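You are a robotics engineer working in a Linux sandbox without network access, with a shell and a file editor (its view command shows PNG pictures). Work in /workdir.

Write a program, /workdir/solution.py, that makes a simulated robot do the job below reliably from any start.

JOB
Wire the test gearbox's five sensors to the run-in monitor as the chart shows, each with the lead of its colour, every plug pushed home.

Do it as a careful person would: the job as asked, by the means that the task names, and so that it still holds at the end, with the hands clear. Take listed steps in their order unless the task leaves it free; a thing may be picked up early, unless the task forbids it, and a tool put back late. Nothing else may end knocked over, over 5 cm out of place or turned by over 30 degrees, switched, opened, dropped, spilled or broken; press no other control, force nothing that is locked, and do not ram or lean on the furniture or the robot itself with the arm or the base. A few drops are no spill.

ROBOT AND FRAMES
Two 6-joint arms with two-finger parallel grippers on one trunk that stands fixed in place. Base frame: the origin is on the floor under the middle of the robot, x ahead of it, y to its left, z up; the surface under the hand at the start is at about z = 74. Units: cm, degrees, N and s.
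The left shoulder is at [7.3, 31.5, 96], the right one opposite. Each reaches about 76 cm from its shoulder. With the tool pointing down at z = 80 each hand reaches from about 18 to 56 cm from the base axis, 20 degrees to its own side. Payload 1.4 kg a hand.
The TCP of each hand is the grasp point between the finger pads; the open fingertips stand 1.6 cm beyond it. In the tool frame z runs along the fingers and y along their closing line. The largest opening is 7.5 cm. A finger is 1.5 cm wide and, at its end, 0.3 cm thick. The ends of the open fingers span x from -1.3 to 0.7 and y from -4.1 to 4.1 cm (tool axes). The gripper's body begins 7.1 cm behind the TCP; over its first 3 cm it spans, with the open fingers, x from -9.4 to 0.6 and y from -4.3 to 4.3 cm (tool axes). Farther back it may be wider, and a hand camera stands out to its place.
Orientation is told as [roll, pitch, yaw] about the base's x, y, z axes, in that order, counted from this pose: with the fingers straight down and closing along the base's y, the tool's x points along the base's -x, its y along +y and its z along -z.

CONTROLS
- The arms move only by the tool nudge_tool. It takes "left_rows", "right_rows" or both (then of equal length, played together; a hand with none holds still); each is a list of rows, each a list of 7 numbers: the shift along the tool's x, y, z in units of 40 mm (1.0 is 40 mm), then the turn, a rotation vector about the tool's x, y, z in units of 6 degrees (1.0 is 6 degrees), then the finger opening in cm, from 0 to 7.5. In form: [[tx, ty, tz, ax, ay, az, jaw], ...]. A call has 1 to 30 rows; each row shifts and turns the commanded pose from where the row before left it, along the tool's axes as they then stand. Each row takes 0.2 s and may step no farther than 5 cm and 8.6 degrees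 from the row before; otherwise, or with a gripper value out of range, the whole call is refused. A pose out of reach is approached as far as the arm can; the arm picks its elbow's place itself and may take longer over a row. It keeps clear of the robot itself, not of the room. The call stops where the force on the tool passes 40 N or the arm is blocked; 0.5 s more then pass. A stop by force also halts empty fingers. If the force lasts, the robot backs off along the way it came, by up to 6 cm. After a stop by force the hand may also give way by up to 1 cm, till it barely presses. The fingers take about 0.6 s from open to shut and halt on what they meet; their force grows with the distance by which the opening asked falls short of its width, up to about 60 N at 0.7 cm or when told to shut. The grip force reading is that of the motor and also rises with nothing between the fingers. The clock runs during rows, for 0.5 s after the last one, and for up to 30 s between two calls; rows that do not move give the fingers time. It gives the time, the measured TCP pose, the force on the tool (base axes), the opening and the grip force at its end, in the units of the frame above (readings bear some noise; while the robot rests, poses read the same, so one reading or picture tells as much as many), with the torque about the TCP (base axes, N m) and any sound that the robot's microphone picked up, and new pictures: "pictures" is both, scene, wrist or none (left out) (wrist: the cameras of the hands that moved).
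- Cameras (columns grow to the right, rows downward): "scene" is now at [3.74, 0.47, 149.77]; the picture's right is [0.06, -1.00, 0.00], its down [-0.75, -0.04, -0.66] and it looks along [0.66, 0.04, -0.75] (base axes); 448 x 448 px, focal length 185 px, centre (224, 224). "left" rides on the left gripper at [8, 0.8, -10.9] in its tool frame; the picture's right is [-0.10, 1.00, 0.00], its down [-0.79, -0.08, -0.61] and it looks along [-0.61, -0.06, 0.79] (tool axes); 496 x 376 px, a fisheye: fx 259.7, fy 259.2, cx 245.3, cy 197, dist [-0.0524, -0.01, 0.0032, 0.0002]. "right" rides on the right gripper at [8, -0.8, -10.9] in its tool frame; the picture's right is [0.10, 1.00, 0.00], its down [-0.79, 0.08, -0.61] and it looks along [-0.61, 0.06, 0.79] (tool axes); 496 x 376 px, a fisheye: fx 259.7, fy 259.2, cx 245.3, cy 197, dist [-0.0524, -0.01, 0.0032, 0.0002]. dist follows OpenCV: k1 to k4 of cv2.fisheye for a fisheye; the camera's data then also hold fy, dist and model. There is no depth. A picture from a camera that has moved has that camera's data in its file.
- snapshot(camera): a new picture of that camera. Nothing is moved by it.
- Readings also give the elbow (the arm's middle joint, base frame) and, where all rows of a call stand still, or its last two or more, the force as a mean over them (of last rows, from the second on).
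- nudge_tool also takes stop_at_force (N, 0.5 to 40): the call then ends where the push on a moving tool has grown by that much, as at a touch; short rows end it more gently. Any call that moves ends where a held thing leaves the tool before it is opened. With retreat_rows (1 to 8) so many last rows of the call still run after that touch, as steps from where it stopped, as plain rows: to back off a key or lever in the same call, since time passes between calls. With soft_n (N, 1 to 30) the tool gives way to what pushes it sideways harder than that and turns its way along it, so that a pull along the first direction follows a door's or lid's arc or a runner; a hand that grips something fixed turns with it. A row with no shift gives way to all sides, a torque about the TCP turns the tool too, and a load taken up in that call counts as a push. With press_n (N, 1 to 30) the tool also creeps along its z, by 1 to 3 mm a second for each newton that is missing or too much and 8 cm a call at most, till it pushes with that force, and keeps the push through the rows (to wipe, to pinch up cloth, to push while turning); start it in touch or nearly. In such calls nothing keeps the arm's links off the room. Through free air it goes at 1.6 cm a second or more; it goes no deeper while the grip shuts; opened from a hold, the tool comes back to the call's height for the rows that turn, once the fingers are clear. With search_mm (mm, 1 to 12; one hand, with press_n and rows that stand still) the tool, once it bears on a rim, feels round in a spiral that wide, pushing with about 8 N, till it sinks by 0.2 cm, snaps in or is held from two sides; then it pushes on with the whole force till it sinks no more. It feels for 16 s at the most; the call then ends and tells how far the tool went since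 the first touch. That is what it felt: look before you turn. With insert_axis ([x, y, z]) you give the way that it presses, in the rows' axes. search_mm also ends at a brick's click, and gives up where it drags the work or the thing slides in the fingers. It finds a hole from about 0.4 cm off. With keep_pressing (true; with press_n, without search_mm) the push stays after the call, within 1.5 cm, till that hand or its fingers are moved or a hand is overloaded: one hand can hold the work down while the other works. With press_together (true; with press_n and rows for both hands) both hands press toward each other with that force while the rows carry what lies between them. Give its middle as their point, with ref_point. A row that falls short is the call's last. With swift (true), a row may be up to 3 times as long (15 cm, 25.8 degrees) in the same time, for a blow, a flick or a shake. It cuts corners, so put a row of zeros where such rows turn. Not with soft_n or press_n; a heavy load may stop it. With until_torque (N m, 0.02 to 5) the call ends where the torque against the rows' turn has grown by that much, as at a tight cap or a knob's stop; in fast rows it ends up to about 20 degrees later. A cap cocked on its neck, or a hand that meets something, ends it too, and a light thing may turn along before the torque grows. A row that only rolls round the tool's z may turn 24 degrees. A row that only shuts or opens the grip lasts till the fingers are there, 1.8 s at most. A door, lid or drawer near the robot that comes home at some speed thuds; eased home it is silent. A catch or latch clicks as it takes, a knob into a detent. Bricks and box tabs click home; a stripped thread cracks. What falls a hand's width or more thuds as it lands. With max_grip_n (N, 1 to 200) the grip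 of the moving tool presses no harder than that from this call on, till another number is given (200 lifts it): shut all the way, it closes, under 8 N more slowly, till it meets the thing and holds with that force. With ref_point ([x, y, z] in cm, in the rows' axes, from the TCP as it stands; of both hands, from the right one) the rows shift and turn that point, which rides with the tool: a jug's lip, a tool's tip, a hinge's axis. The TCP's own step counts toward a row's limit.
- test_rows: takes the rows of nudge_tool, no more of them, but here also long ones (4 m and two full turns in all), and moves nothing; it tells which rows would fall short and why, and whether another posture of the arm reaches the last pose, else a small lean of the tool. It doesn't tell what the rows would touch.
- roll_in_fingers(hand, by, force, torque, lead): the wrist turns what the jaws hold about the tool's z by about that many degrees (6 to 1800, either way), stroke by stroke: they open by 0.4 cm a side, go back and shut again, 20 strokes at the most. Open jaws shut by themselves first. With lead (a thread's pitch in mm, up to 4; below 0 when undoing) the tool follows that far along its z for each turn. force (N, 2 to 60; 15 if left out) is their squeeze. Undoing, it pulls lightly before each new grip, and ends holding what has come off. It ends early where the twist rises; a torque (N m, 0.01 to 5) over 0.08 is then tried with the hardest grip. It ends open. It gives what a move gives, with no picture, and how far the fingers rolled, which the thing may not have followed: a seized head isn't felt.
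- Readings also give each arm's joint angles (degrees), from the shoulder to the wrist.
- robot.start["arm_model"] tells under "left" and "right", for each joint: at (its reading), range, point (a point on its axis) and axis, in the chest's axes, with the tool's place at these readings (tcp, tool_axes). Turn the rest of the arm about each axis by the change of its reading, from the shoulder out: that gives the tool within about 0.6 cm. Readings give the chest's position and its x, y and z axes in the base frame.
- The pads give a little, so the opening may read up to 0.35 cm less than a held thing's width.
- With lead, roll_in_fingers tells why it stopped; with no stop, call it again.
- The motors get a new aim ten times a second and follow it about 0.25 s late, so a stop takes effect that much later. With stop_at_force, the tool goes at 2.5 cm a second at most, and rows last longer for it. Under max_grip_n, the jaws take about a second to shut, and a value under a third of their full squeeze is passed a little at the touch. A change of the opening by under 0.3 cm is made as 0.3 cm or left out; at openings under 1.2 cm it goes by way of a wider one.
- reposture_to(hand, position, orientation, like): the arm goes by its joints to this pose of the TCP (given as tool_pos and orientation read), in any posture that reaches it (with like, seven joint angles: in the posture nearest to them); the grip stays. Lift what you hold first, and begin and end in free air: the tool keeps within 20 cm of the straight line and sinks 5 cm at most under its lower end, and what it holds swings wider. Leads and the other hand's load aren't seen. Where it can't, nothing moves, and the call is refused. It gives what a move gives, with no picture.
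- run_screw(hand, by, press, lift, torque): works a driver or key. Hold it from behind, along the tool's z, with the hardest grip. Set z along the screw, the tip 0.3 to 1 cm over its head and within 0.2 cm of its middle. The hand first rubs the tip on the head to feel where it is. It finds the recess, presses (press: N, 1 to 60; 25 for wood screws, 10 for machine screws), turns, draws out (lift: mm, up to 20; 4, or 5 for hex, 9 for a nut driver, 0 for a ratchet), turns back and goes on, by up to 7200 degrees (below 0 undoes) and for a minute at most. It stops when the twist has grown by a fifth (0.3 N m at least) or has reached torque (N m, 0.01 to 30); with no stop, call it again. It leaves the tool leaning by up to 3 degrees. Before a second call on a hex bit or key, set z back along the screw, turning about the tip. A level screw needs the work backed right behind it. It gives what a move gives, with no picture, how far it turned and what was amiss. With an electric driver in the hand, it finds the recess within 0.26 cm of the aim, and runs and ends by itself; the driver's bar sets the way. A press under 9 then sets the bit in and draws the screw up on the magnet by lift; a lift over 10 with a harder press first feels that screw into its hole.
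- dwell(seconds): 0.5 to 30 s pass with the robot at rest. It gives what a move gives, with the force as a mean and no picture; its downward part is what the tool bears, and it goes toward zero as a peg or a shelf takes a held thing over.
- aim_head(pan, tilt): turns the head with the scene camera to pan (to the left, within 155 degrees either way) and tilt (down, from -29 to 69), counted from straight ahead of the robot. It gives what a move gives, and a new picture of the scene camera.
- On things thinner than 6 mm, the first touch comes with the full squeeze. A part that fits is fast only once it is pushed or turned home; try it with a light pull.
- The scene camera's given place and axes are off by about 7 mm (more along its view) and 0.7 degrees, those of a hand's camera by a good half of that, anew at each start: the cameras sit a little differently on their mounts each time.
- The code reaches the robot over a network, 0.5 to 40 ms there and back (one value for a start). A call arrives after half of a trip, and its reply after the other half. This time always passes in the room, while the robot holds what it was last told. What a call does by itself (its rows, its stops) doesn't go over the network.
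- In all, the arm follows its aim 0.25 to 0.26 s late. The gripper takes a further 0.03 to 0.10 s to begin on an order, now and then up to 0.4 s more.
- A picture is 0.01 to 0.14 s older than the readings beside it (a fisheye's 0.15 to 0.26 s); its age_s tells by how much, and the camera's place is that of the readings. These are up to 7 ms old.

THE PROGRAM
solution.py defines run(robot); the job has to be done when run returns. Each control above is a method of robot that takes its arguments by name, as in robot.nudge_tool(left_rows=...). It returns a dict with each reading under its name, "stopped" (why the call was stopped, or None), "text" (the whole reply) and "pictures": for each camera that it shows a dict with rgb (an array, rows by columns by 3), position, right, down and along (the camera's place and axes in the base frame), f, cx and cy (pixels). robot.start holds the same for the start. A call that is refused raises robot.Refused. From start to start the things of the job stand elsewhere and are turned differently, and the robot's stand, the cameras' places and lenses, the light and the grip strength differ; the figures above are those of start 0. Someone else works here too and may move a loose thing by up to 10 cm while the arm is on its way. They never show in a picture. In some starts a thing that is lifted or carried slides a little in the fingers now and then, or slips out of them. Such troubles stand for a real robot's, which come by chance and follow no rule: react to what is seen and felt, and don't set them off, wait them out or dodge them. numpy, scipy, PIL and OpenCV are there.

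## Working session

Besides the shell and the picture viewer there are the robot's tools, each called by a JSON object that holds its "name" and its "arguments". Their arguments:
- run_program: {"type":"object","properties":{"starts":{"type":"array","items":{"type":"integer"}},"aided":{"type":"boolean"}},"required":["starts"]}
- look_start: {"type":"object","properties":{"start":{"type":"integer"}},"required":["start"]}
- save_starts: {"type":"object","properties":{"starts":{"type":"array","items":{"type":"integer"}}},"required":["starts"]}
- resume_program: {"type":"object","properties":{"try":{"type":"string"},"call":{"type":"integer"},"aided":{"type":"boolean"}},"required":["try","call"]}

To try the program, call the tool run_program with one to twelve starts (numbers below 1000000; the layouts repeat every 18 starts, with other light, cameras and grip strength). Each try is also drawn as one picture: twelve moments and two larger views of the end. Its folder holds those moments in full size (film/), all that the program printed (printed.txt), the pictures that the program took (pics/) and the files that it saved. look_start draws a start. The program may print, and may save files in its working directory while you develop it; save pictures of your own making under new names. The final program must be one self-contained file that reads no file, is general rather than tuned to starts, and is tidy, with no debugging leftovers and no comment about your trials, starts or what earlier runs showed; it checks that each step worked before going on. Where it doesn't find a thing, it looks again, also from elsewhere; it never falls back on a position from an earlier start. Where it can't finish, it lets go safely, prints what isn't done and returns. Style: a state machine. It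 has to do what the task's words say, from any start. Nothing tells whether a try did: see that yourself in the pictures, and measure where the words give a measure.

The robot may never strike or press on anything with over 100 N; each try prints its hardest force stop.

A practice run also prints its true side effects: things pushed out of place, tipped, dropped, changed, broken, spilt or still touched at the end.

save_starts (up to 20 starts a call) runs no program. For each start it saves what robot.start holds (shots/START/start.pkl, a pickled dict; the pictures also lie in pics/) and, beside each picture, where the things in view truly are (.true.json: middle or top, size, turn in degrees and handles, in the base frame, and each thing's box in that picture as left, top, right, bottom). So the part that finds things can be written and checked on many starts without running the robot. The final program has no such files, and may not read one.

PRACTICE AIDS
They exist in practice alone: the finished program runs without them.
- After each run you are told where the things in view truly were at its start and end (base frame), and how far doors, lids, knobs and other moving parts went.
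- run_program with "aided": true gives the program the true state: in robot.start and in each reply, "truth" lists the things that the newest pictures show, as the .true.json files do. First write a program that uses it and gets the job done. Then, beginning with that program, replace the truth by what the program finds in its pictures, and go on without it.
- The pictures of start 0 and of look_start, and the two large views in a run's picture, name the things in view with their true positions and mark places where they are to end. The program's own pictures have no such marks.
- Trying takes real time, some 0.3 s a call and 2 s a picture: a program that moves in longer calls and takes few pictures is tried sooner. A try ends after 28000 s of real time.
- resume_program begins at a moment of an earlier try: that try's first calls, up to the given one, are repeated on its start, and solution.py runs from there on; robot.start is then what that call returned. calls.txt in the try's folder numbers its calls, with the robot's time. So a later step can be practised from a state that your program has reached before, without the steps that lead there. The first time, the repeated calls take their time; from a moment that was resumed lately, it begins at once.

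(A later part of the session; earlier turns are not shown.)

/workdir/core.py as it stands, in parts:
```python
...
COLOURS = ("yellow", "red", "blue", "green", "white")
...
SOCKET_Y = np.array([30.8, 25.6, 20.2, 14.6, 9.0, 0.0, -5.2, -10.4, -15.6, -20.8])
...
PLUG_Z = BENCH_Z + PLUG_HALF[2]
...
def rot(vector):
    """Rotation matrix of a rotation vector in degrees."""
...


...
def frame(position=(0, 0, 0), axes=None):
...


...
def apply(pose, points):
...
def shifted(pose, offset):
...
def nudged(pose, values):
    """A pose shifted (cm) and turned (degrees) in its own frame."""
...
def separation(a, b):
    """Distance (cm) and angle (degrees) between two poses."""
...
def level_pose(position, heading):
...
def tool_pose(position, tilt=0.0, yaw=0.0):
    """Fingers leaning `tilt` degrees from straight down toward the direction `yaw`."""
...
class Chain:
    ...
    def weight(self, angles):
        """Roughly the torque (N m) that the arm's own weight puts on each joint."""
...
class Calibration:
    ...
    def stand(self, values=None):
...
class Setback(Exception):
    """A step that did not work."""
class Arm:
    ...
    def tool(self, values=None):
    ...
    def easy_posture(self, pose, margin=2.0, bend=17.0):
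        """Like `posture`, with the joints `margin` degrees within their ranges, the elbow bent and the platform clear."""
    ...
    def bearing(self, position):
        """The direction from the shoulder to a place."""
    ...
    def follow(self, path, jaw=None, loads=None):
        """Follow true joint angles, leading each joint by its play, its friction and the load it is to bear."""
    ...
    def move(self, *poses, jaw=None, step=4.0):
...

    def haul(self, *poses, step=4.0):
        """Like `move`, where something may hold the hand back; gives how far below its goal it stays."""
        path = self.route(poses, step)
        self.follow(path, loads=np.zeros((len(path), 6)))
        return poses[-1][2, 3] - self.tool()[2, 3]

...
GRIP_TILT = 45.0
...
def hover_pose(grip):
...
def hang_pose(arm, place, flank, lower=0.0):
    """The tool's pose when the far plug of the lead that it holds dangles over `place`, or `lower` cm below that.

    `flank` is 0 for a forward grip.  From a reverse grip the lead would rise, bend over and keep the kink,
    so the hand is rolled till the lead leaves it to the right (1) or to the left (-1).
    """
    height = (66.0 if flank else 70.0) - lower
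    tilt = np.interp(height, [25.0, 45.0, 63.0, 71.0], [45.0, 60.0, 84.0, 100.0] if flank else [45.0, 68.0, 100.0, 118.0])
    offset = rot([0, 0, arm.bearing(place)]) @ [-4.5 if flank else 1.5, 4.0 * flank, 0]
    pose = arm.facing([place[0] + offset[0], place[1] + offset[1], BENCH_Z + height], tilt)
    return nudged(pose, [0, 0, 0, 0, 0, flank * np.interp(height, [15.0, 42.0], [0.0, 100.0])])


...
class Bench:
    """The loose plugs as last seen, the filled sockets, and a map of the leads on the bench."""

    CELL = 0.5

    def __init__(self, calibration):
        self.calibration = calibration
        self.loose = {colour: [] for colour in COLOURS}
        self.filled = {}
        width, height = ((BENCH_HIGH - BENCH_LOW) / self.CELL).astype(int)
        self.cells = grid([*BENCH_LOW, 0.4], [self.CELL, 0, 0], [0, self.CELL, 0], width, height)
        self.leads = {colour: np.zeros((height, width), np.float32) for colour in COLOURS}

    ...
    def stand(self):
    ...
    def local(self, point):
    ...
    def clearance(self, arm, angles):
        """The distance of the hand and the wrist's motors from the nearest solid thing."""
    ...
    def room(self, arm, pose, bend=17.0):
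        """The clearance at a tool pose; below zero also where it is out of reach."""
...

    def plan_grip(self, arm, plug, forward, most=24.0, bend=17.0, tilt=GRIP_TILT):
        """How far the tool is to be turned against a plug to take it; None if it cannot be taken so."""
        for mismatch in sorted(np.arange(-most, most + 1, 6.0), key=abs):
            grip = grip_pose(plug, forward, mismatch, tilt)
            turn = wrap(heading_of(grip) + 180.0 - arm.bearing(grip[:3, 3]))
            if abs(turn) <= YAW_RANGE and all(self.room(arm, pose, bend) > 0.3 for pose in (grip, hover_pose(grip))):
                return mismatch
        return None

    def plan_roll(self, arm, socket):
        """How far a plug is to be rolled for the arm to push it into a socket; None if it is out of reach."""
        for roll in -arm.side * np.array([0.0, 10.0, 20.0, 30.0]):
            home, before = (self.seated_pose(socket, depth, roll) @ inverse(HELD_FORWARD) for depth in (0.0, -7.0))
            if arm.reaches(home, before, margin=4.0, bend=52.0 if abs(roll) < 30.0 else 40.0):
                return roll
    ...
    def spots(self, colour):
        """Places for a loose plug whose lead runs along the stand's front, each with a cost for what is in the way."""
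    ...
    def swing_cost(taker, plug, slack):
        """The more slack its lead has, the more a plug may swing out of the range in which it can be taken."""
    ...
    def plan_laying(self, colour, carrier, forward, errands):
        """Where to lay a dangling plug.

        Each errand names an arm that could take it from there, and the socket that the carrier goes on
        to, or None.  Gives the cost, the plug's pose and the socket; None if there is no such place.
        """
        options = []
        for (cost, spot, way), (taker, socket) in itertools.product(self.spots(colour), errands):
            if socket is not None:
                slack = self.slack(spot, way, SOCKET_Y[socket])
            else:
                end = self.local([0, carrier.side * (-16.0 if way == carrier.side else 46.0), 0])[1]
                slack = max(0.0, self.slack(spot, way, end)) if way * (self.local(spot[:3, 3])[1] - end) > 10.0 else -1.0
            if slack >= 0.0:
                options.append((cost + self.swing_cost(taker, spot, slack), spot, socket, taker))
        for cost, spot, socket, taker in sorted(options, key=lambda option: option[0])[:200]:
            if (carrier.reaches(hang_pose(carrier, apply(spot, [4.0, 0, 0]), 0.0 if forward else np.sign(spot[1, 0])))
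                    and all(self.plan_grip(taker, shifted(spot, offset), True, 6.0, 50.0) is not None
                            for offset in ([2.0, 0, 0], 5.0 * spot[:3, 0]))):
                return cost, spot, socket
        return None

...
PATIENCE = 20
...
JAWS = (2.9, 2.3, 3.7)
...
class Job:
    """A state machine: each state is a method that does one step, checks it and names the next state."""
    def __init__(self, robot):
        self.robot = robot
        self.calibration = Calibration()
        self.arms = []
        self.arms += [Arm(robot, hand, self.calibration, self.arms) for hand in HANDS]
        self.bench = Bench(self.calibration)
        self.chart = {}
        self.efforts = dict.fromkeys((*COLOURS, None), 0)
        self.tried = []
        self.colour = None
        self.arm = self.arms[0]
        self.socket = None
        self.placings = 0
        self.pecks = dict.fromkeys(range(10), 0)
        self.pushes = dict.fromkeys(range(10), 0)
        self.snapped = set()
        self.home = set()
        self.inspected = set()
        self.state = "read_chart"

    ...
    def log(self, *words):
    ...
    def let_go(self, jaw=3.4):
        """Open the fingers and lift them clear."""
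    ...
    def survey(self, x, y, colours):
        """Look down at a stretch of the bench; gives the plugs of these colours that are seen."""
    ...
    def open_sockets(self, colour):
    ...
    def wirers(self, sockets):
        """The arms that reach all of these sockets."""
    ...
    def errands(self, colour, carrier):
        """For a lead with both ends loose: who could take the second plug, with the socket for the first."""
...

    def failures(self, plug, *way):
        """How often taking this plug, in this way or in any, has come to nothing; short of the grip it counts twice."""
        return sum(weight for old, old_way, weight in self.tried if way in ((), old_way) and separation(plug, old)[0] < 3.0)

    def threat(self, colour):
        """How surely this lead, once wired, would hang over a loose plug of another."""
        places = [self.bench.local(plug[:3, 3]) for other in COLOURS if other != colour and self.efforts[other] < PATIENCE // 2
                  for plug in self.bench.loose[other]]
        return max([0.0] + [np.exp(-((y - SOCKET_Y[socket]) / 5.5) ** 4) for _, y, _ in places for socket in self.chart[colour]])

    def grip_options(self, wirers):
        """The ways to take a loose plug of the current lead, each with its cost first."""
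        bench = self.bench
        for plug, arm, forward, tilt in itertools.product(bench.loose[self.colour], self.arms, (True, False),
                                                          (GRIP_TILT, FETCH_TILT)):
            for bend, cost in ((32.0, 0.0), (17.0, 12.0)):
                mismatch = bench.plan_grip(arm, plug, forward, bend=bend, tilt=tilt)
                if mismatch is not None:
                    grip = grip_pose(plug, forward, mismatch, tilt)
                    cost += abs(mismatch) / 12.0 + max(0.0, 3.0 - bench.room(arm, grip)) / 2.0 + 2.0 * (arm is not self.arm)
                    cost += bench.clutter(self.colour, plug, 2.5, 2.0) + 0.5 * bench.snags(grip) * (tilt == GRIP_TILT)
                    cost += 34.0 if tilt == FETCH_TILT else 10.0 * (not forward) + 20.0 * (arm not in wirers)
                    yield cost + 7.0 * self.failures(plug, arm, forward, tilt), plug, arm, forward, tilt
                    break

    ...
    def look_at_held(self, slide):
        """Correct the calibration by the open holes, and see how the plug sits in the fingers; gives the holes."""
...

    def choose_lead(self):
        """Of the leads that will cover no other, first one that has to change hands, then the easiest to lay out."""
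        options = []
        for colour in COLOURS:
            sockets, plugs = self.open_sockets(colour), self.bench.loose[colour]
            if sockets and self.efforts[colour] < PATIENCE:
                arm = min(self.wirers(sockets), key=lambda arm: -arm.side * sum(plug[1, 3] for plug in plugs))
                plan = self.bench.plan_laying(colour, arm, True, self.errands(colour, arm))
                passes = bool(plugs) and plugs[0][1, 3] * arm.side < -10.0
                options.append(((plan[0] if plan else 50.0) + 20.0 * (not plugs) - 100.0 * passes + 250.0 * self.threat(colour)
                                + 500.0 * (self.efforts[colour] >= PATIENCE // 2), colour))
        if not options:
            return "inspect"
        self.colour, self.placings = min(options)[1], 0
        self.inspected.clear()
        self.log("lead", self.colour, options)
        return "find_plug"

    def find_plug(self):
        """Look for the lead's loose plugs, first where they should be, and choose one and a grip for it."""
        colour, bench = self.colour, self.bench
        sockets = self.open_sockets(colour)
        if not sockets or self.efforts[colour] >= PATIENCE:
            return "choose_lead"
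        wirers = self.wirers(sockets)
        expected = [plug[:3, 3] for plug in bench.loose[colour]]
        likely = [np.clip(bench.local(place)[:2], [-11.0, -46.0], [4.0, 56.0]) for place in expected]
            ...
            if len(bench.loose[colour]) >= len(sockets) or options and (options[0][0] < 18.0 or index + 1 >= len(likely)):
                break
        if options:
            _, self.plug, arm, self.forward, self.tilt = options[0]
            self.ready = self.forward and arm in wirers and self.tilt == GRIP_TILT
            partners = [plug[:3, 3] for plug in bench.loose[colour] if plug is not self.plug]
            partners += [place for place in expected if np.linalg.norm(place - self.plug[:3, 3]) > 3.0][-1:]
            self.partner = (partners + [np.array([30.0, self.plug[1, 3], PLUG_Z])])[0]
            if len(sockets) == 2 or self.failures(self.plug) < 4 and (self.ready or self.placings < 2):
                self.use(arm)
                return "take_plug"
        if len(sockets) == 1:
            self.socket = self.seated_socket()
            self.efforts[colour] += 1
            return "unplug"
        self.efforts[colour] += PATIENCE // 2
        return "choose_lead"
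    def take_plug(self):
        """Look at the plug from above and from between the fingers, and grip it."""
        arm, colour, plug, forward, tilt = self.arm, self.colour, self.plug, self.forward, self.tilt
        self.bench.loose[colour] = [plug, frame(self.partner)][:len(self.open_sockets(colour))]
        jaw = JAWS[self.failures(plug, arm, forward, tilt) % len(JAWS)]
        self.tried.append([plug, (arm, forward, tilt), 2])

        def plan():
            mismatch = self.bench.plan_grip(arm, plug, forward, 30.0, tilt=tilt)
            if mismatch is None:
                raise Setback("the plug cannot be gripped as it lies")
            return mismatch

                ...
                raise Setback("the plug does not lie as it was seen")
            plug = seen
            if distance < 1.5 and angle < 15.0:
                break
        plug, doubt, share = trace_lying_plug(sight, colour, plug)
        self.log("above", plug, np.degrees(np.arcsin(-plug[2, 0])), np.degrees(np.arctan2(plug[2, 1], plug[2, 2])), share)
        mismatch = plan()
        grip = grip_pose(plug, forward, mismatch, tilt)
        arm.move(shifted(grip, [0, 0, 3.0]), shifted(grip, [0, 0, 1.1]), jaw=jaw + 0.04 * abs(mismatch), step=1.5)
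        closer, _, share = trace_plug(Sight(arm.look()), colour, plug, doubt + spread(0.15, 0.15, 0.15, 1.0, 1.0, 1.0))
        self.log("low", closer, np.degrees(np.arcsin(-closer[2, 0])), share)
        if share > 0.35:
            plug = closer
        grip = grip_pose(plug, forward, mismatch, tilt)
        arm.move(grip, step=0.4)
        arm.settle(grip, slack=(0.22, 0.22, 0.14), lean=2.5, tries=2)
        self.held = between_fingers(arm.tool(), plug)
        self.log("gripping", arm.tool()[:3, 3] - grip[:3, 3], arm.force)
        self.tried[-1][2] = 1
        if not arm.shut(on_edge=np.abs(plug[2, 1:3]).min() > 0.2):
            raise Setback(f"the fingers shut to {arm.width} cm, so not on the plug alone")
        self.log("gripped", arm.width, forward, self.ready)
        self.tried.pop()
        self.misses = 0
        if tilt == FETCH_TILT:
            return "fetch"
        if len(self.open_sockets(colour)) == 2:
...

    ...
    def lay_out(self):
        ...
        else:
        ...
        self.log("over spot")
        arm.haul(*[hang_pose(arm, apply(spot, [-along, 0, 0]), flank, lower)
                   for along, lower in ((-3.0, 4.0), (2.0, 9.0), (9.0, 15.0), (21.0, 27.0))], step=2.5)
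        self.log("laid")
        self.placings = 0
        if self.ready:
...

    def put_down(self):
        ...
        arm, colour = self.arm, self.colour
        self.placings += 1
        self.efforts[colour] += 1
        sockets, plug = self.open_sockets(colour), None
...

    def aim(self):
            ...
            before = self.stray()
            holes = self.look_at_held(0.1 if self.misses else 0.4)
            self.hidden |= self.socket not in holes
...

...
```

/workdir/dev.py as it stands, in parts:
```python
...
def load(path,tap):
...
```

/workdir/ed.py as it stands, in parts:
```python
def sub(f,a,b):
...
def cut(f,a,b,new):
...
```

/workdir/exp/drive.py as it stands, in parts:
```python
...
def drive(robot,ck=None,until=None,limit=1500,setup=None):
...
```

```bash
cd /workdir && cat dev.py | head -80; cat > /tmp/m.py <<'E'
import sys; sys.path[:0]=['/workdir']
from core import *
from dev import *
class R: Refused=Exception
j=load('/workdir/runs/044_start21/ck/0100_take_plug.pkl',R())
b=j.bench; print(b.stand[:3,3])
for arm in j.arms:
  for x in (32,35,38,41):
    row=[]
    for y in (-20,-5,10,20,28,35,42,50):
        y*=arm.side; s=''
        for tilt in (45,35,25):
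            best=None;why=''
            for h in np.arange(40,181,3):
                g=level_pose([x,y,PLUG_Z],h*arm.side)@tool_pose([-1,0,1],tilt)
                ok=[arm.easy_posture(p) for p in (g,hover_pose(g))]
                if all(o is not None for o in ok):
                    if min(b.clearance(arm,o) for o in ok)>0.3: best=h; why=''
                    elif not why: why='c'
                elif not why: why='j'
            s+=f'{best}{why}/'
        row.append(f'y{y:.0f}(b{arm.side*arm.bearing([x,y]):.0f}):{s}')
    print(arm.hand,x,' '.join(row))
  break
E
python /tmp/m.py
```

```text
"""Development harness: logs calls, saves checkpoints."""
import pickle, copyreg, io, os, cv2, numpy as np, time, sys
np.set_printoptions(precision=2,suppress=True,linewidth=200)
def pack(r):
    if not isinstance(r,dict) or not r.get('pictures'): return r
    r=dict(r); r['pictures']={k:dict(p,rgb=cv2.imencode('.png',p['rgb'])[1].tobytes()) for k,p in r['pictures'].items()}
    return r
def unpack(r):
    if not isinstance(r,dict) or not r.get('pictures'): return r
    r=dict(r); r['pictures']={k:dict(p,rgb=cv2.imdecode(np.frombuffer(p['rgb'],np.uint8),1)) for k,p in r['pictures'].items()}
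    return r
class Tap:
    def __init__(self,robot,n=0):
        self._r=robot; self.n=n; self.start=robot.start; self.Refused=robot.Refused; self.truth=robot.start.get('truth')
        self._f=open('log.pkl','wb'); pickle.dump((n,'start',{},pack(robot.start)),self._f)
    def __getattr__(self,name):
        if name.startswith('_'): raise AttributeError(name)
        f=getattr(self._r,name)
        def call(**kw):
            self.n+=1
            try: r=f(**kw)
            except self.Refused as e:
                pickle.dump((self.n,name,kw,str(e)),self._f); self._f.flush(); raise
            if r.get('truth'): self.truth=r['truth']
            pickle.dump((self.n,name,kw,pack(r)),self._f); self._f.flush()
            return r
        return call
class Refused(Exception): pass
class Replay:
    """Feeds logged replies."""
    Refused=Refused
    def __init__(self,folder,n=0):
        self.log={e[0]:e for e in read_log(folder)}; self.n=n; self.start=unpack(self.log[min(self.log)][3]); self.truth=None
    def __getattr__(self,name):
        if name.startswith('_'): raise AttributeError(name)
        def call(**kw):
            self.n+=1
            if self.n not in self.log: raise EOFError
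            n,nm,k,r=self.log[self.n]
            if nm!=name: raise EOFError(f'call {n}: logged {nm}, asked {name}')
            if isinstance(r,str): raise Refused(r)
            if r.get('truth'): self.truth=r['truth']
            return unpack(r)
        return call
def read_log(folder):
    out=[]
    with open(os.path.join(folder,'log.pkl'),'rb') as f:
        while True:
            try: out.append(pickle.load(f))
            except Exception: return out
class _P(pickle.Pickler):
    def persistent_id(self,o): return 'robot' if isinstance(o,(Tap,Replay)) else None
def save(tap,state,name=''):
    os.makedirs('ck',exist_ok=True)
    with open(f'ck/{tap.n:04d}{"_"+name if name else ""}.pkl','wb') as f: _P(f).dump(state)
def load(path,tap):
    class U(pickle.Unpickler):
        def persistent_load(self,p): return tap
    return U(open(path,'rb')).load()
def plugs(tap,colour):
    out=[]
    for t in tap.truth or []:
        if t['name']==colour+' plug': out.append(t)
    return out
def show(tag,a,goal=None):
    t=a.tool(); s=f'{a.robot.n} {tag} pos {t[:3,3]} w {a.width} F {a.force}'
    from core import rotvec
    if goal is not None: s+=f' err {t[:3,3]-goal[:3,3]} {rotvec(t[:3,:3]@goal[:3,:3].T)}'
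    print(s)
def tr(tap,colour): print('   ',[(t['centre'],t['yaw']-90,t.get('tilt')) for t in plugs(tap,colour)])
def notes(a): return [l for l in a.reply['text'].split('\n') if not l.startswith(('left','right','time','chest','head','stops so'))]
[49.45 -8.27 74.  ]
left 32 y-20(b-63):Nonej/Nonej/Nonej/ y-5(b-53):Nonej/49j/55j/ y10(b-38):55j/61j/67j/ y20(b-21):67j/76j/85j/ y28(b-4):82j/91j/100j/ y35(b11):97j/106j/115j/ y42(b25):115j/121j/130j/ y50(b38):130j/136j/142j/
left 35 y-20(b-60):Nonej/Nonej/Nonej/ y-5(b-50):46j/52j/58j/ y10(b-35):58j/64j/73j/ y20(b-19):70j/79j/85j/ y28(b-4):85j/94j/100j/ y35(b10):100j/106j/115j/ y42(b22):112j/121j/127j/ y50(b35):127j/133j/142j/
left 38 y-20(b-57):Nonej/Nonej/Nonej/ y-5(b-48):46j/52j/61j/ y10(b-32):61j/67j/76j/ y20(b-17):73j/82j/88j/ y28(b-4):88j/94j/103j/ y35(b9):100j/109j/115j/ y42(b21):112j/121j/127j/ y50(b32):124j/133j/139j/
left 41 y-20(b-55):Nonej/Nonej/Nonej/ y-5(b-45):43j/49j/55j/ y10(b-30):64j/70j/76j/ y20(b-16):76j/85j/88c/ y28(b-3):88j/85c/82c/ y35(b8):85c/85c/103c/ y42(b19):106c/118j/124j/ y50(b30):124j/130j/136j/
```

```bash
cd /workdir && cat > /tmp/m.py <<'E'
import sys; sys.path[:0]=['/workdir']
from core import *
from dev import *
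class R: Refused=Exception
j=load('/workdir/runs/044_start21/ck/0100_take_plug.pkl',R())
b=j.bench; print(b.stand[:3,3])
for arm in j.arms:
  for x in (32,36,40,44):
    row=[]
    for y in (-5,10,20,28,35,42,50):
        y*=arm.side; s=''
        for roll in (0,12,24,35):
            best=None;why=''
            for h in np.arange(40,181,3):
                g=level_pose([x,y,PLUG_Z],h*arm.side)@frame(axes=rot([-roll*arm.side,0,0]))@tool_pose([-1,0,1],45)
                ok=[arm.easy_posture(p) for p in (g,hover_pose(g))]
                if all(o is not None for o in ok):
                    if min(b.clearance(arm,o) for o in ok)>0.3: best=h; why=''; last=ok[0]
                    elif not why: why='c'
                elif not why: why='j'
            s+=f'{best}{why}/'
        row.append(f'y{y:.0f}(b{arm.side*arm.bearing([x,y]):.0f}):{s}')
    print(arm.hand,x,' '.join(row),last.round())
  break
E
python /tmp/m.py
```

```text
[49.45 -8.27 74.  ]
left 32 y-5(b-53):Nonej/Nonej/Nonej/Nonej/ y10(b-38):55j/Nonej/Nonej/Nonej/ y20(b-21):67j/64j/Nonej/Nonej/ y28(b-4):82j/79j/Nonej/Nonej/ y35(b11):97j/94j/91j/Nonej/ y42(b25):115j/112j/109j/106j/ y50(b38):130j/127j/124j/124j/ [-16.  30. 146. -12. 143. 115.]
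left 36 y-5(b-49):46j/43j/Nonej/Nonej/ y10(b-34):58j/55j/Nonej/Nonej/ y20(b-18):73j/70j/67j/Nonej/ y28(b-4):85j/82j/82j/79j/ y35(b9):100j/97j/94j/94j/ y42(b22):112j/109j/109j/106j/ y50(b34):127j/124j/121j/121j/ [-15.  33. 139. -10. 142. 112.]
left 40 y-5(b-46):43j/49j/46j/46j/ y10(b-30):64j/61j/61j/58j/ y20(b-16):76j/73j/73j/70j/ y28(b-3):88j/85j/85j/82j/ y35(b8):94c/97j/97j/94j/ y42(b19):112j/109j/109j/106j/ y50(b30):124j/121j/121j/121j/ [-13.  37. 128.  -1. 143. 115.]
left 44 y-5(b-43):40j/52j/52j/52j/ y10(b-28):64c/64j/64j/64j/ y20(b-15):73c/76j/76j/76j/ y28(b-3):70c/88j/85j/85j/ y35(b8):67c/88c/97j/97j/ y42(b18):85c/100c/103c/106j/ y50(b28):124j/121j/118j/118j/ [-12.  41. 120.   1. 142. 112.]
```

```bash
cd /workdir && sed -i 's/for roll in (0,12,24,35)/for roll in (-35,-24,-12,0)/' /tmp/m.py && python /tmp/m.py
```

```text
[49.45 -8.27 74.  ]
left 32 y-5(b-53):Nonej/Nonej/Nonej/Nonej/ y10(b-38):Nonej/52j/58j/55j/ y20(b-21):61j/79j/73j/67j/ y28(b-4):79c/94j/88j/82j/ y35(b11):76c/94c/103j/97j/ y42(b25):106j/121j/118j/115j/ y50(b38):112j/127j/133j/130j/ [-21.  41. 109.  48. 132. 115.]
left 36 y-5(b-49):Nonej/Nonej/Nonej/46j/ y10(b-34):Nonej/49j/64j/58j/ y20(b-18):58j/73j/76j/73j/ y28(b-4):58c/73c/91j/85j/ y35(b9):58c/73c/94c/100j/ y42(b22):61c/112j/118j/112j/ y50(b34):103j/115j/130j/127j/ [-19.  46.  99.  52. 132. 115.]
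left 40 y-5(b-46):Nonej/Nonej/Nonej/43j/ y10(b-30):Nonej/46j/61j/64j/ y20(b-16):43c/55c/73c/76j/ y28(b-3):43c/55c/76c/88j/ y35(b8):43c/58c/73c/94c/ y42(b19):46c/61c/115j/112j/ y50(b30):94j/106j/124j/124j/ [-17.  52.  87.  57. 133. 113.]
left 44 y-5(b-43):Nonej/Nonej/Nonej/40j/ y10(b-28):Nonej/Nonec/43c/64c/ y20(b-15):Nonec/40c/52c/73c/ y28(b-3):Nonec/40c/52c/70c/ y35(b8):Nonec/40c/52c/67c/ y42(b18):Nonec/46c/64c/85c/ y50(b28):88j/100j/115j/124j/ [-15.  60.  71.  67. 132. 115.]
```

```bash
cd /workdir && cat > solution.py <<'E'
import sys,os; sys.path[:0]=['/workdir','/workdir/exp']
from drive import *
import core
def setup(job):
    todo=[30,-30,36,-36,42,-42,48,-48]
    b=job.bench; orig=Job.take_plug
    def take(self):
        m=todo.pop(0)
        b.plan_grip=lambda *a,**k: m
        try:
            orig(self)
            self.arm.move(shifted(self.arm.tool(),[0,0,1.0]))
            self.look_at_held(0.6)
            self.arm.move(shifted(self.arm.tool(),[0,0,-0.9]))
        except Setback as e: self.log('FAIL',m,str(e))
        del b.plan_grip
        self.log('RESULT',m,self.arm.width)
        self.let_go(4.5)
        self.tried.clear()
        p=self.survey(*b.local(self.plug[:3,3])[:2],[self.colour])[self.colour]
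        self.plug=min(p,key=lambda q:separation(q,self.plug)[0])
        self.socket=0
        return 'take_plug' if todo else None
    Job.take_plug=take; job.socket=0
def run(robot):
    drive(robot,ck='044_start21/ck/0100_take_plug.pkl',setup=setup)
E
grep -n '^\(7[4-9]\|[89][0-9]\|10[0-9]\|13[0-9]\|14[0-2]\) ' runs/044_start21/dev.txt | cut -c1-200
```

```text
20:74 set down  T [43.9, -13.1, 75.0]/-118/90 [35.8, 16.7, 74.8]/-250/80
21:77 survey -10.00 -10.00 {yellow:[<46.1,-11.7,74.75,-117>]}
22:81 survey -10.90 24.32 {yellow:[<38.9,15.9,74.75,165>]}
23:84 hover <39.6,15.6,74.75,164> 0.58 0.00 False 45.00 left
24:84 above <38.2,16.1,75.34,165> 1.30 -2.91 0.77
25:87 low <38.5,16.2,75.06,165> 4.46 0.63  T [43.9, -13.1, 75.0]/-118/90 [35.8, 16.7, 74.8]/-250/80
26:88 gripping [ 0.16 -0.04 -0.05] [-1.6  0.9  1.5]
27:89 gripped 1.41 False False
28:89 spot <39.5,-8.3,74.75,-82> None 0.08
29:91 hung 0.20  T [44.9, -2.0, 82.2]/-223/12 [36.5, -0.6, 139.9]/13/98
30:93 over spot
31:94 laid  T [38.0, -9.5, 74.7]/-143/90 [27.7, 9.7, 112.7]/11/108
32:97 set down  T [37.9, -9.4, 74.7]/-205/88 [36.7, 47.4, 74.7]/-130/90
33:100 survey -10.00 0.00 {yellow:[<40.1,-8.1,74.75,-117>]}
34:103 hover <39.7,-8.7,74.75,-117> 0.77 18.00 True 45.00 left
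35:103 above <39.8,-8.3,74.99,-116> 3.12 0.09 0.90
36:106 low <39.7,-8.0,75.08,-115> 4.88 0.85  T [37.9, -9.4, 74.7]/-205/88 [36.7, 47.4, 74.7]/-130/90
37:107 gripping [ 0.04 -0.05 -0.05] [0.2 1.1 1.9]
38:108 gripped 1.39 True True
39:108 spot <39.3,19.7,74.75,82> 7 0.56
52:130 seat 7 [6,5,8,4,9] 0.03 0.97 1.00  T [48.0, -18.4, 79.0]/-2/89 [33.8, 20.5, 74.8]/90/90
53:133 survey -10.04 27.94 {yellow:[<34.9,18.6,74.75,90>]}
54:136 hover <34.4,18.8,74.75,89> 0.74 -24.00 True 45.00 left
55:136 above <34.4,18.8,74.72,88> 2.84 1.39 0.92
56:139 low <34.6,18.9,74.62,88> 2.03 0.70  T [48.0, -18.4, 79.0]/-2/89 [33.8, 20.5, 74.8]/90/90
57:141 gripping [ 0.06 -0.2  -0.01] [-1.4  2.2  1.2]
58:142 gripped 1.40 True True
```

```bash
cd /workdir && sed -i 's/todo=\[30,-30,36,-36,42,-42,48,-48\]/todo=[-36,-42,-48,-54,42,48,36,-30]/; s/0100_take_plug/0133_take_plug/' solution.py
```

```text
(no output)
```

{"name": "resume_program", "arguments": {"try": "044_start21", "call": 133, "aided": true}}

```text
start 21: the program ran to its end; ended at 404 s after 111 calls; force stops 0; side effects: none; picture: runs/045_start21/film.png
truly, at the start (base frame, cm): yellow lead middle [49.0, -31.2, 80.9]; yellow plug middle [35.9, -34.3, 74.7], turned -66.0 degrees; yellow plug middle [37.8, -38.7, 74.7], turned -66.0 degrees; red lead middle [53.1, 35.0, 74.4]; red plug middle [38.1, 44.3, 74.7], turned -115.0 degrees; red plug middle [35.4, 40.1, 74.7], turned -111.0 degrees; blue lead middle [56.3, -44.3, 74.3]; blue plug middle [38.6, -47.8, 74.7], turned -71.0 degrees; blue plug middle [40.1, -52.4, 74.7], turned -71.0 degrees; green lead middle [64.4, 36.9, 74.4]; green plug middle [46.4, 36.9, 74.8], turned -88.0 degrees; green plug middle [47.0, 32.2, 74.7], turned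 -86.0 degrees; white lead middle [64.8, 44.0, 74.4]; white plug middle [49.7, 52.5, 74.7], turned -110.0 degrees; white plug middle [46.6, 48.4, 74.7], turned -110.0 degrees
truly, at the end (base frame, cm): yellow lead middle [28.3, -2.2, 74.0]; yellow plug middle [48.0, -18.4, 79.0], turned 89.0 degrees; yellow plug middle [36.5, 20.1, 74.9], turned 105.0 degrees; red lead middle [53.1, 34.9, 74.4]; red plug middle [37.7, 43.2, 74.7], turned -109.0 degrees; red plug middle [35.4, 40.0, 74.7], turned -111.0 degrees; blue lead middle [56.3, -44.3, 74.3]; blue plug middle [38.6, -47.8, 74.7], turned -71.0 degrees; blue plug middle [40.1, -52.4, 74.7], turned -71.0 degrees; green lead middle [64.4, 36.9, 74.4]; green plug middle [46.4, 36.9, 74.8], turned -88.0 degrees; green plug middle [47.0, 32.2, 74.7], turned -86.0 degrees; white lead middle [64.8, 44.0, 74.4]; white plug middle [49.7, 52.5, 74.7], turned -110.0 degrees; white plug middle [46.6, 48.4, 74.7], turned -110.0 degrees
244 END None 1 {'yellow': 2, 'red': 0, 'blue': 0, 'green': 0, 'white': 0, None: 0} 244 calls 151 s 10 cpu
```

```bash
cd /workdir && grep -v 'survey\|above\|hover' runs/045_start21/dev.txt | cut -c1-200
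```

```text
139 low <34.9,18.9,74.69,87> 3.08 0.59  T [48.0, -18.4, 79.0]/-2/89 [33.8, 20.5, 74.8]/90/90
141 gripping [ 0.04  0.03 -0.11] [ 1.1 -1.2 -1.9]
142 gripped 1.40 True True
145 held [3,2,1,0] 1.39 0.75 [ 0.09 -0.02 -0.12] -3.68 -9.39 [-0.24 -3.25]  T [48.0, -18.4, 79.0]/-2/89 [35.3, 20.5, 75.7]/-56/91
146 RESULT -36 1.39
157 low <35.4,18.9,74.64,59> 1.82 0.74  T [48.0, -18.4, 79.0]/-2/89 [34.7, 20.3, 74.7]/60/90
158 gripping [ 0.09 -0.11 -0.05] [-0.4  0.5  2.3]
159 gripped 1.39 True True
162 held [0,2,3,4,5] 1.39 0.67 [0.66 0.   0.03] -2.05 -8.30 [-2.34 -3.2 ]  T [48.0, -18.4, 79.0]/-1/90 [37.1, 19.7, 75.7]/17/91
163 RESULT -42 1.39
174 low <37.4,18.8,74.90,31> 1.59 0.50  T [48.0, -18.4, 79.0]/-1/90 [36.9, 19.8, 75.0]/29/89
175 gripping [ 0.03 -0.11 -0.08] [-1.2  0.8  2.6]
176 FAIL -48 the fingers shut to 0.0 cm, so not on the plug alone
176 RESULT -48 0.00
187 low <37.5,20.2,74.90,28> -0.58 0.53  T [48.0, -18.4, 79.0]/-1/90 [37.2, 21.2, 75.0]/27/89
189 gripping [ 0.16 -0.12  0.01] [1.1 0.3 2.5]
190 gripped 1.38 True True
193 held [0,3,4] 1.38 0.59 [-0.92 -0.11 -0.48] 6.79 -7.38 [-4.25 -3.52]  T [48.0, -18.4, 79.0]/-1/90 [36.6, 20.2, 75.9]/-2/91
194 RESULT -54 1.38
205 low <36.4,20.5,74.73,10> 1.79 0.71  T [48.0, -18.4, 79.0]/-1/90 [36.5, 20.3, 74.9]/5/88
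206 gripping [-0.04  0.12 -0.09] [-2.8  1.6  1.6]
207 gripped 1.39 True True
210 held [2,1,0] 1.39 0.86 [-0.94 -0.01 -0.3 ] -0.54 -8.41 [ 0.63 -3.34]  T [48.0, -18.4, 79.0]/-1/90 [36.0, 21.0, 75.7]/3/89
211 RESULT 42 1.39
216 FAIL 48 a pose is out of reach
216 RESULT 48 1.48
221 FAIL 36 a pose is out of reach
221 RESULT 36 1.48
232 low <35.0,20.2,74.90,39> 4.12 0.68  T [48.0, -18.4, 79.0]/-1/90 [35.3, 21.4, 74.7]/43/90
234 gripping [ 0.01 -0.07  0.  ] [-0.8  0.3  1.7]
235 gripped 1.38 True True
238 held [2,3,4,5,6] 1.38 0.66 [ 0.74 -0.01 -0.11] -2.64 -8.72 [-1.5  -3.15]  T [48.0, -18.4, 79.0]/-1/90 [36.7, 20.8, 75.9]/9/89
239 RESULT -30 1.38
244 !! END None 1 {'yellow': 2, 'red': 0, 'blue': 0, 'green': 0, 'white': 0, None: 0} 244 calls 151 s 10 cpu
```

```bash
cd /workdir && cat > /tmp/p.py <<'E'
from ed import *
g='g_job.py'; e='e_bench.py'
sub(e,"[-4.5 if flank else 1.5, 4.0 * flank, 0]","[-4.5 if flank else 3.0, 4.0 * flank, 0]")
sub(e,'''    """The loose plugs as last seen, the filled sockets, and a map of the leads on the bench."""''',
'''    """The loose plugs as last seen, where laying them has not helped, the filled sockets, and a map of the leads."""''')
sub(e,'''        self.filled = {}
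''','''        self.laid = {colour: [] for colour in COLOURS}
        self.filled = {}
''')
sub(e,"def plan_grip(self, arm, plug, forward, most=24.0, bend=17.0, tilt=GRIP_TILT):","def plan_grip(self, arm, plug, forward, most, bend=17.0, tilt=GRIP_TILT):")
sub(e,'''                options.append((cost + self.swing_cost(taker, spot, slack), spot, socket, taker))
        for cost, spot, socket, taker in sorted(options, key=lambda option: option[0])[:200]:''',
'''                cost += sum(1.0 + 2.0 * np.exp(-(separation(old, spot)[0] / 9.0) ** 2) for old in self.laid[colour] if old[1, 0] * way > 0)
                options.append((cost + self.swing_cost(taker, spot, slack), spot, socket, taker))
        for cost, spot, socket, taker in sorted(options, key=lambda option: option[0]):''')
sub(e,"for (cost, spot, way), (taker, socket) in itertools.product(self.spots(colour), errands):","for (cost, spot, way), (taker, socket) in itertools.product(self.spots(colour), errands):")
sub(g,"        self.placings = 0\n        self.pecks","        self.placings = []\n        self.pecks")
cut(g,"    def threat(self, colour):","    def grip_options(self",'''    def covers(self, colour, other):
        """How surely this lead, once wired, would hang over a loose plug of the other."""
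        places = [self.bench.local(plug[:3, 3]) for plug in self.bench.loose[other] if other != colour]
        return max([0.0] + [np.exp(-((y - SOCKET_Y[socket]) / 5.5) ** 4) for _, y, _ in places for socket in self.chart[colour]])

''')
sub(g,"mismatch = bench.plan_grip(arm, plug, forward, bend=bend, tilt=tilt)","mismatch = bench.plan_grip(arm, plug, forward, 48.0 if forward else 24.0, bend, tilt)")
sub(g,"cost += abs(mismatch) / 12.0 + max(0.0, 3.0 - bench.room(arm, grip)) / 2.0 + 2.0 * (arm is not self.arm)",
      "cost += np.interp(abs(mismatch), [0.0, 24.0, 48.0], [0.0, 2.0, 9.0]) + 2.0 * (arm is not self.arm)\n                    cost += max(0.0, 3.0 - bench.room(arm, grip)) / 2.0")
cut(g,"    def choose_lead(self):","    def find_plug(self",'''    def choose_lead(self):
        """Of the leads that will cover no other: first one that has to change hands, or holds one up; then the easiest."""
        pending = [colour for colour in COLOURS if self.open_sockets(colour) and self.efforts[colour] < PATIENCE]
        if not pending:
            return "inspect"
        costs, passing = {}, []
        for colour in pending:
            plugs = self.bench.loose[colour]
            arm = min(self.wirers(self.open_sockets(colour)), key=lambda arm: -arm.side * sum(plug[1, 3] for plug in plugs))
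            plan = self.bench.plan_laying(colour, arm, True, self.errands(colour, arm))
            costs[colour] = (plan[0] if plan else 50.0) + 20.0 * (not plugs) + 150.0 * (self.efforts[colour] >= PATIENCE // 2)
            if plugs and plugs[0][1, 3] * arm.side < -10.0 and self.efforts[colour] < PATIENCE // 2:
                passing.append(colour)
        for colour in pending:
            costs[colour] += 250.0 * max(self.covers(colour, other) for other in pending)
            costs[colour] -= 100.0 * (colour in passing) + 30.0 * sum(self.covers(other, colour) for other in passing)
        self.colour, self.placings = min(costs, key=costs.get), []
        self.inspected.clear()
        self.log("lead", self.colour, costs)
        return "find_plug"

''')
sub(g,"self.failures(self.plug) < 4 and (self.ready or self.placings < 2):","self.failures(self.plug) < 5 and (self.ready or (arm, self.forward) not in self.placings):")
sub(g,"mismatch = self.bench.plan_grip(arm, plug, forward, 30.0, tilt=tilt)","mismatch = self.bench.plan_grip(arm, plug, forward, 54.0 if forward else 36.0, tilt=tilt)")
sub(g,'''        arm.move(shifted(grip, [0, 0, 3.0]), shifted(grip, [0, 0, 1.1]), jaw=jaw + 0.04 * abs(mismatch), step=1.5)
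''','''        lower(shifted(grip, [0, 0, 3.0]), shifted(grip, [0, 0, 1.1]), step=1.5)
''')
sub(g,'''        arm.move(grip, step=0.4)
''','''        lower(grip, step=0.4)
''')
sub(g,'''            return mismatch

        for _ in range(3):''','''            return mismatch

        def lower(*poses, step):
            if arm.haul(*poses, jaw=jaw + 0.04 * abs(mismatch), step=step) < -1.3:
                self.tried[-1][2] = 3
                raise Setback("something is in the way of the hand")

        for _ in range(3):''')
sub(g,'''    def failures(self, plug, *way):
        """How often taking this plug, in this way or in any, has come to nothing; short of the grip it counts twice."""''',
'''    def failures(self, plug, *way):
        """How much speaks against taking this plug, in this way or in any: each attempt that came to nothing has a weight."""''')
sub(g,"jaw = JAWS[self.failures(plug, arm, forward, tilt) % len(JAWS)]","jaw = JAWS[self.failures(plug, arm, forward, tilt) % len(JAWS)]")
sub(g,'''        self.tried.pop()
''','''        self.tried.pop()
        if self.ready:
            del self.bench.laid[colour][-1:]
''')
sub(g,'''        arm.haul(*[hang_pose(arm, apply(spot, [-along, 0, 0]), flank, lower)
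''','''        bench.laid[colour].append(spot)
        line = nudged(spot, [0, 0, 0, 0, 0, -15.0 * flank])
        arm.haul(*[hang_pose(arm, apply(line, [-along, 0, 0]), flank, lower)
''')
sub(g,'''        self.log("laid")
        self.placings = 0''','''        self.log("laid")
        self.placings = []''')
sub(g,"        self.placings += 1\n","        self.placings.append((arm, self.forward))\n")
sub(g,"self.look_at_held(0.1 if self.misses else 0.4)","self.look_at_held(0.1 if self.misses else 0.5)")
sub('b_arm.py','''    def haul(self, *poses, step=4.0):''','''    def haul(self, *poses, jaw=None, step=4.0):''')
sub('b_arm.py',"self.follow(path, loads=np.zeros((len(path), 6)))","self.follow(path, jaw, np.zeros((len(path), 6)))")
E
PYTHONPATH=. python /tmp/p.py && ./build.sh && cp /tmp/wrapper.py solution.py && grep -n 'plan_grip(' core.py && python - <<'E'
import sys; sys.path[:0]=['/workdir']
from core import *
from dev import *
import glob,time
class R: Refused=Exception
for run in ('044_start19','044_start21','044_start22','044_start23','044_start24','044_start28'):
    j=load(glob.glob(f'/workdir/runs/{run}/ck/*_choose_lead.pkl')[0] if 0 else sorted(glob.glob(f'/workdir/runs/{run}/ck/*_choose_lead.pkl'))[0],R())
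    j.bench.laid={c:[] for c in COLOURS}; Job.log=lambda s,*w: print(w[1],{k:round(v,1) for k,v in w[2].items()})
    t=time.time(); j.choose_lead(); print(time.time()-t)
E
```

```text
1091:    def plan_grip(self, arm, plug, forward, most, bend=17.0, tilt=GRIP_TILT):
1153:                    and all(self.plan_grip(taker, shifted(spot, offset), True, 6.0, 50.0) is not None
1169:            if (self.plan_grip(carrier, plug, forward, 0.0) is not None
1170:                    and self.plan_grip(taker, plug, True, 12.0, 40.0) is not None):
1452:                mismatch = bench.plan_grip(arm, plug, forward, 48.0 if forward else 24.0, bend, tilt)
1705:            mismatch = self.bench.plan_grip(arm, plug, forward, 54.0 if forward else 36.0, tilt=tilt)
green {'yellow': np.float64(150.9), 'red': np.float64(112.5), 'blue': np.float64(0.7), 'green': np.float64(-28.2), 'white': np.float64(3.9)}
2.387965440750122
yellow {'yellow': np.float64(-15.1), 'red': np.float64(0.7), 'blue': np.float64(1.1), 'green': np.float64(1.2), 'white': np.float64(30.6)}
1.9665307998657227
yellow {'yellow': np.float64(-41.4), 'red': np.float64(0.8), 'blue': np.float64(0.7), 'green': np.float64(-5.7), 'white': np.float64(8.3)}
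2.0579988956451416
green {'yellow': np.float64(150.5), 'red': np.float64(245.4), 'blue': np.float64(76.7), 'green': np.float64(-28.3), 'white': np.float64(250.7)}
2.2162363529205322
green {'yellow': np.float64(147.0), 'red': np.float64(15.9), 'blue': np.float64(206.6), 'green': np.float64(-27.8), 'white': np.float64(248.9)}
2.8391761779785156
green {'yellow': np.float64(150.4), 'red': np.float64(51.5), 'blue': np.float64(0.9), 'green': np.float64(-28.8), 'white': np.float64(175.5)}
2.0153675079345703
```

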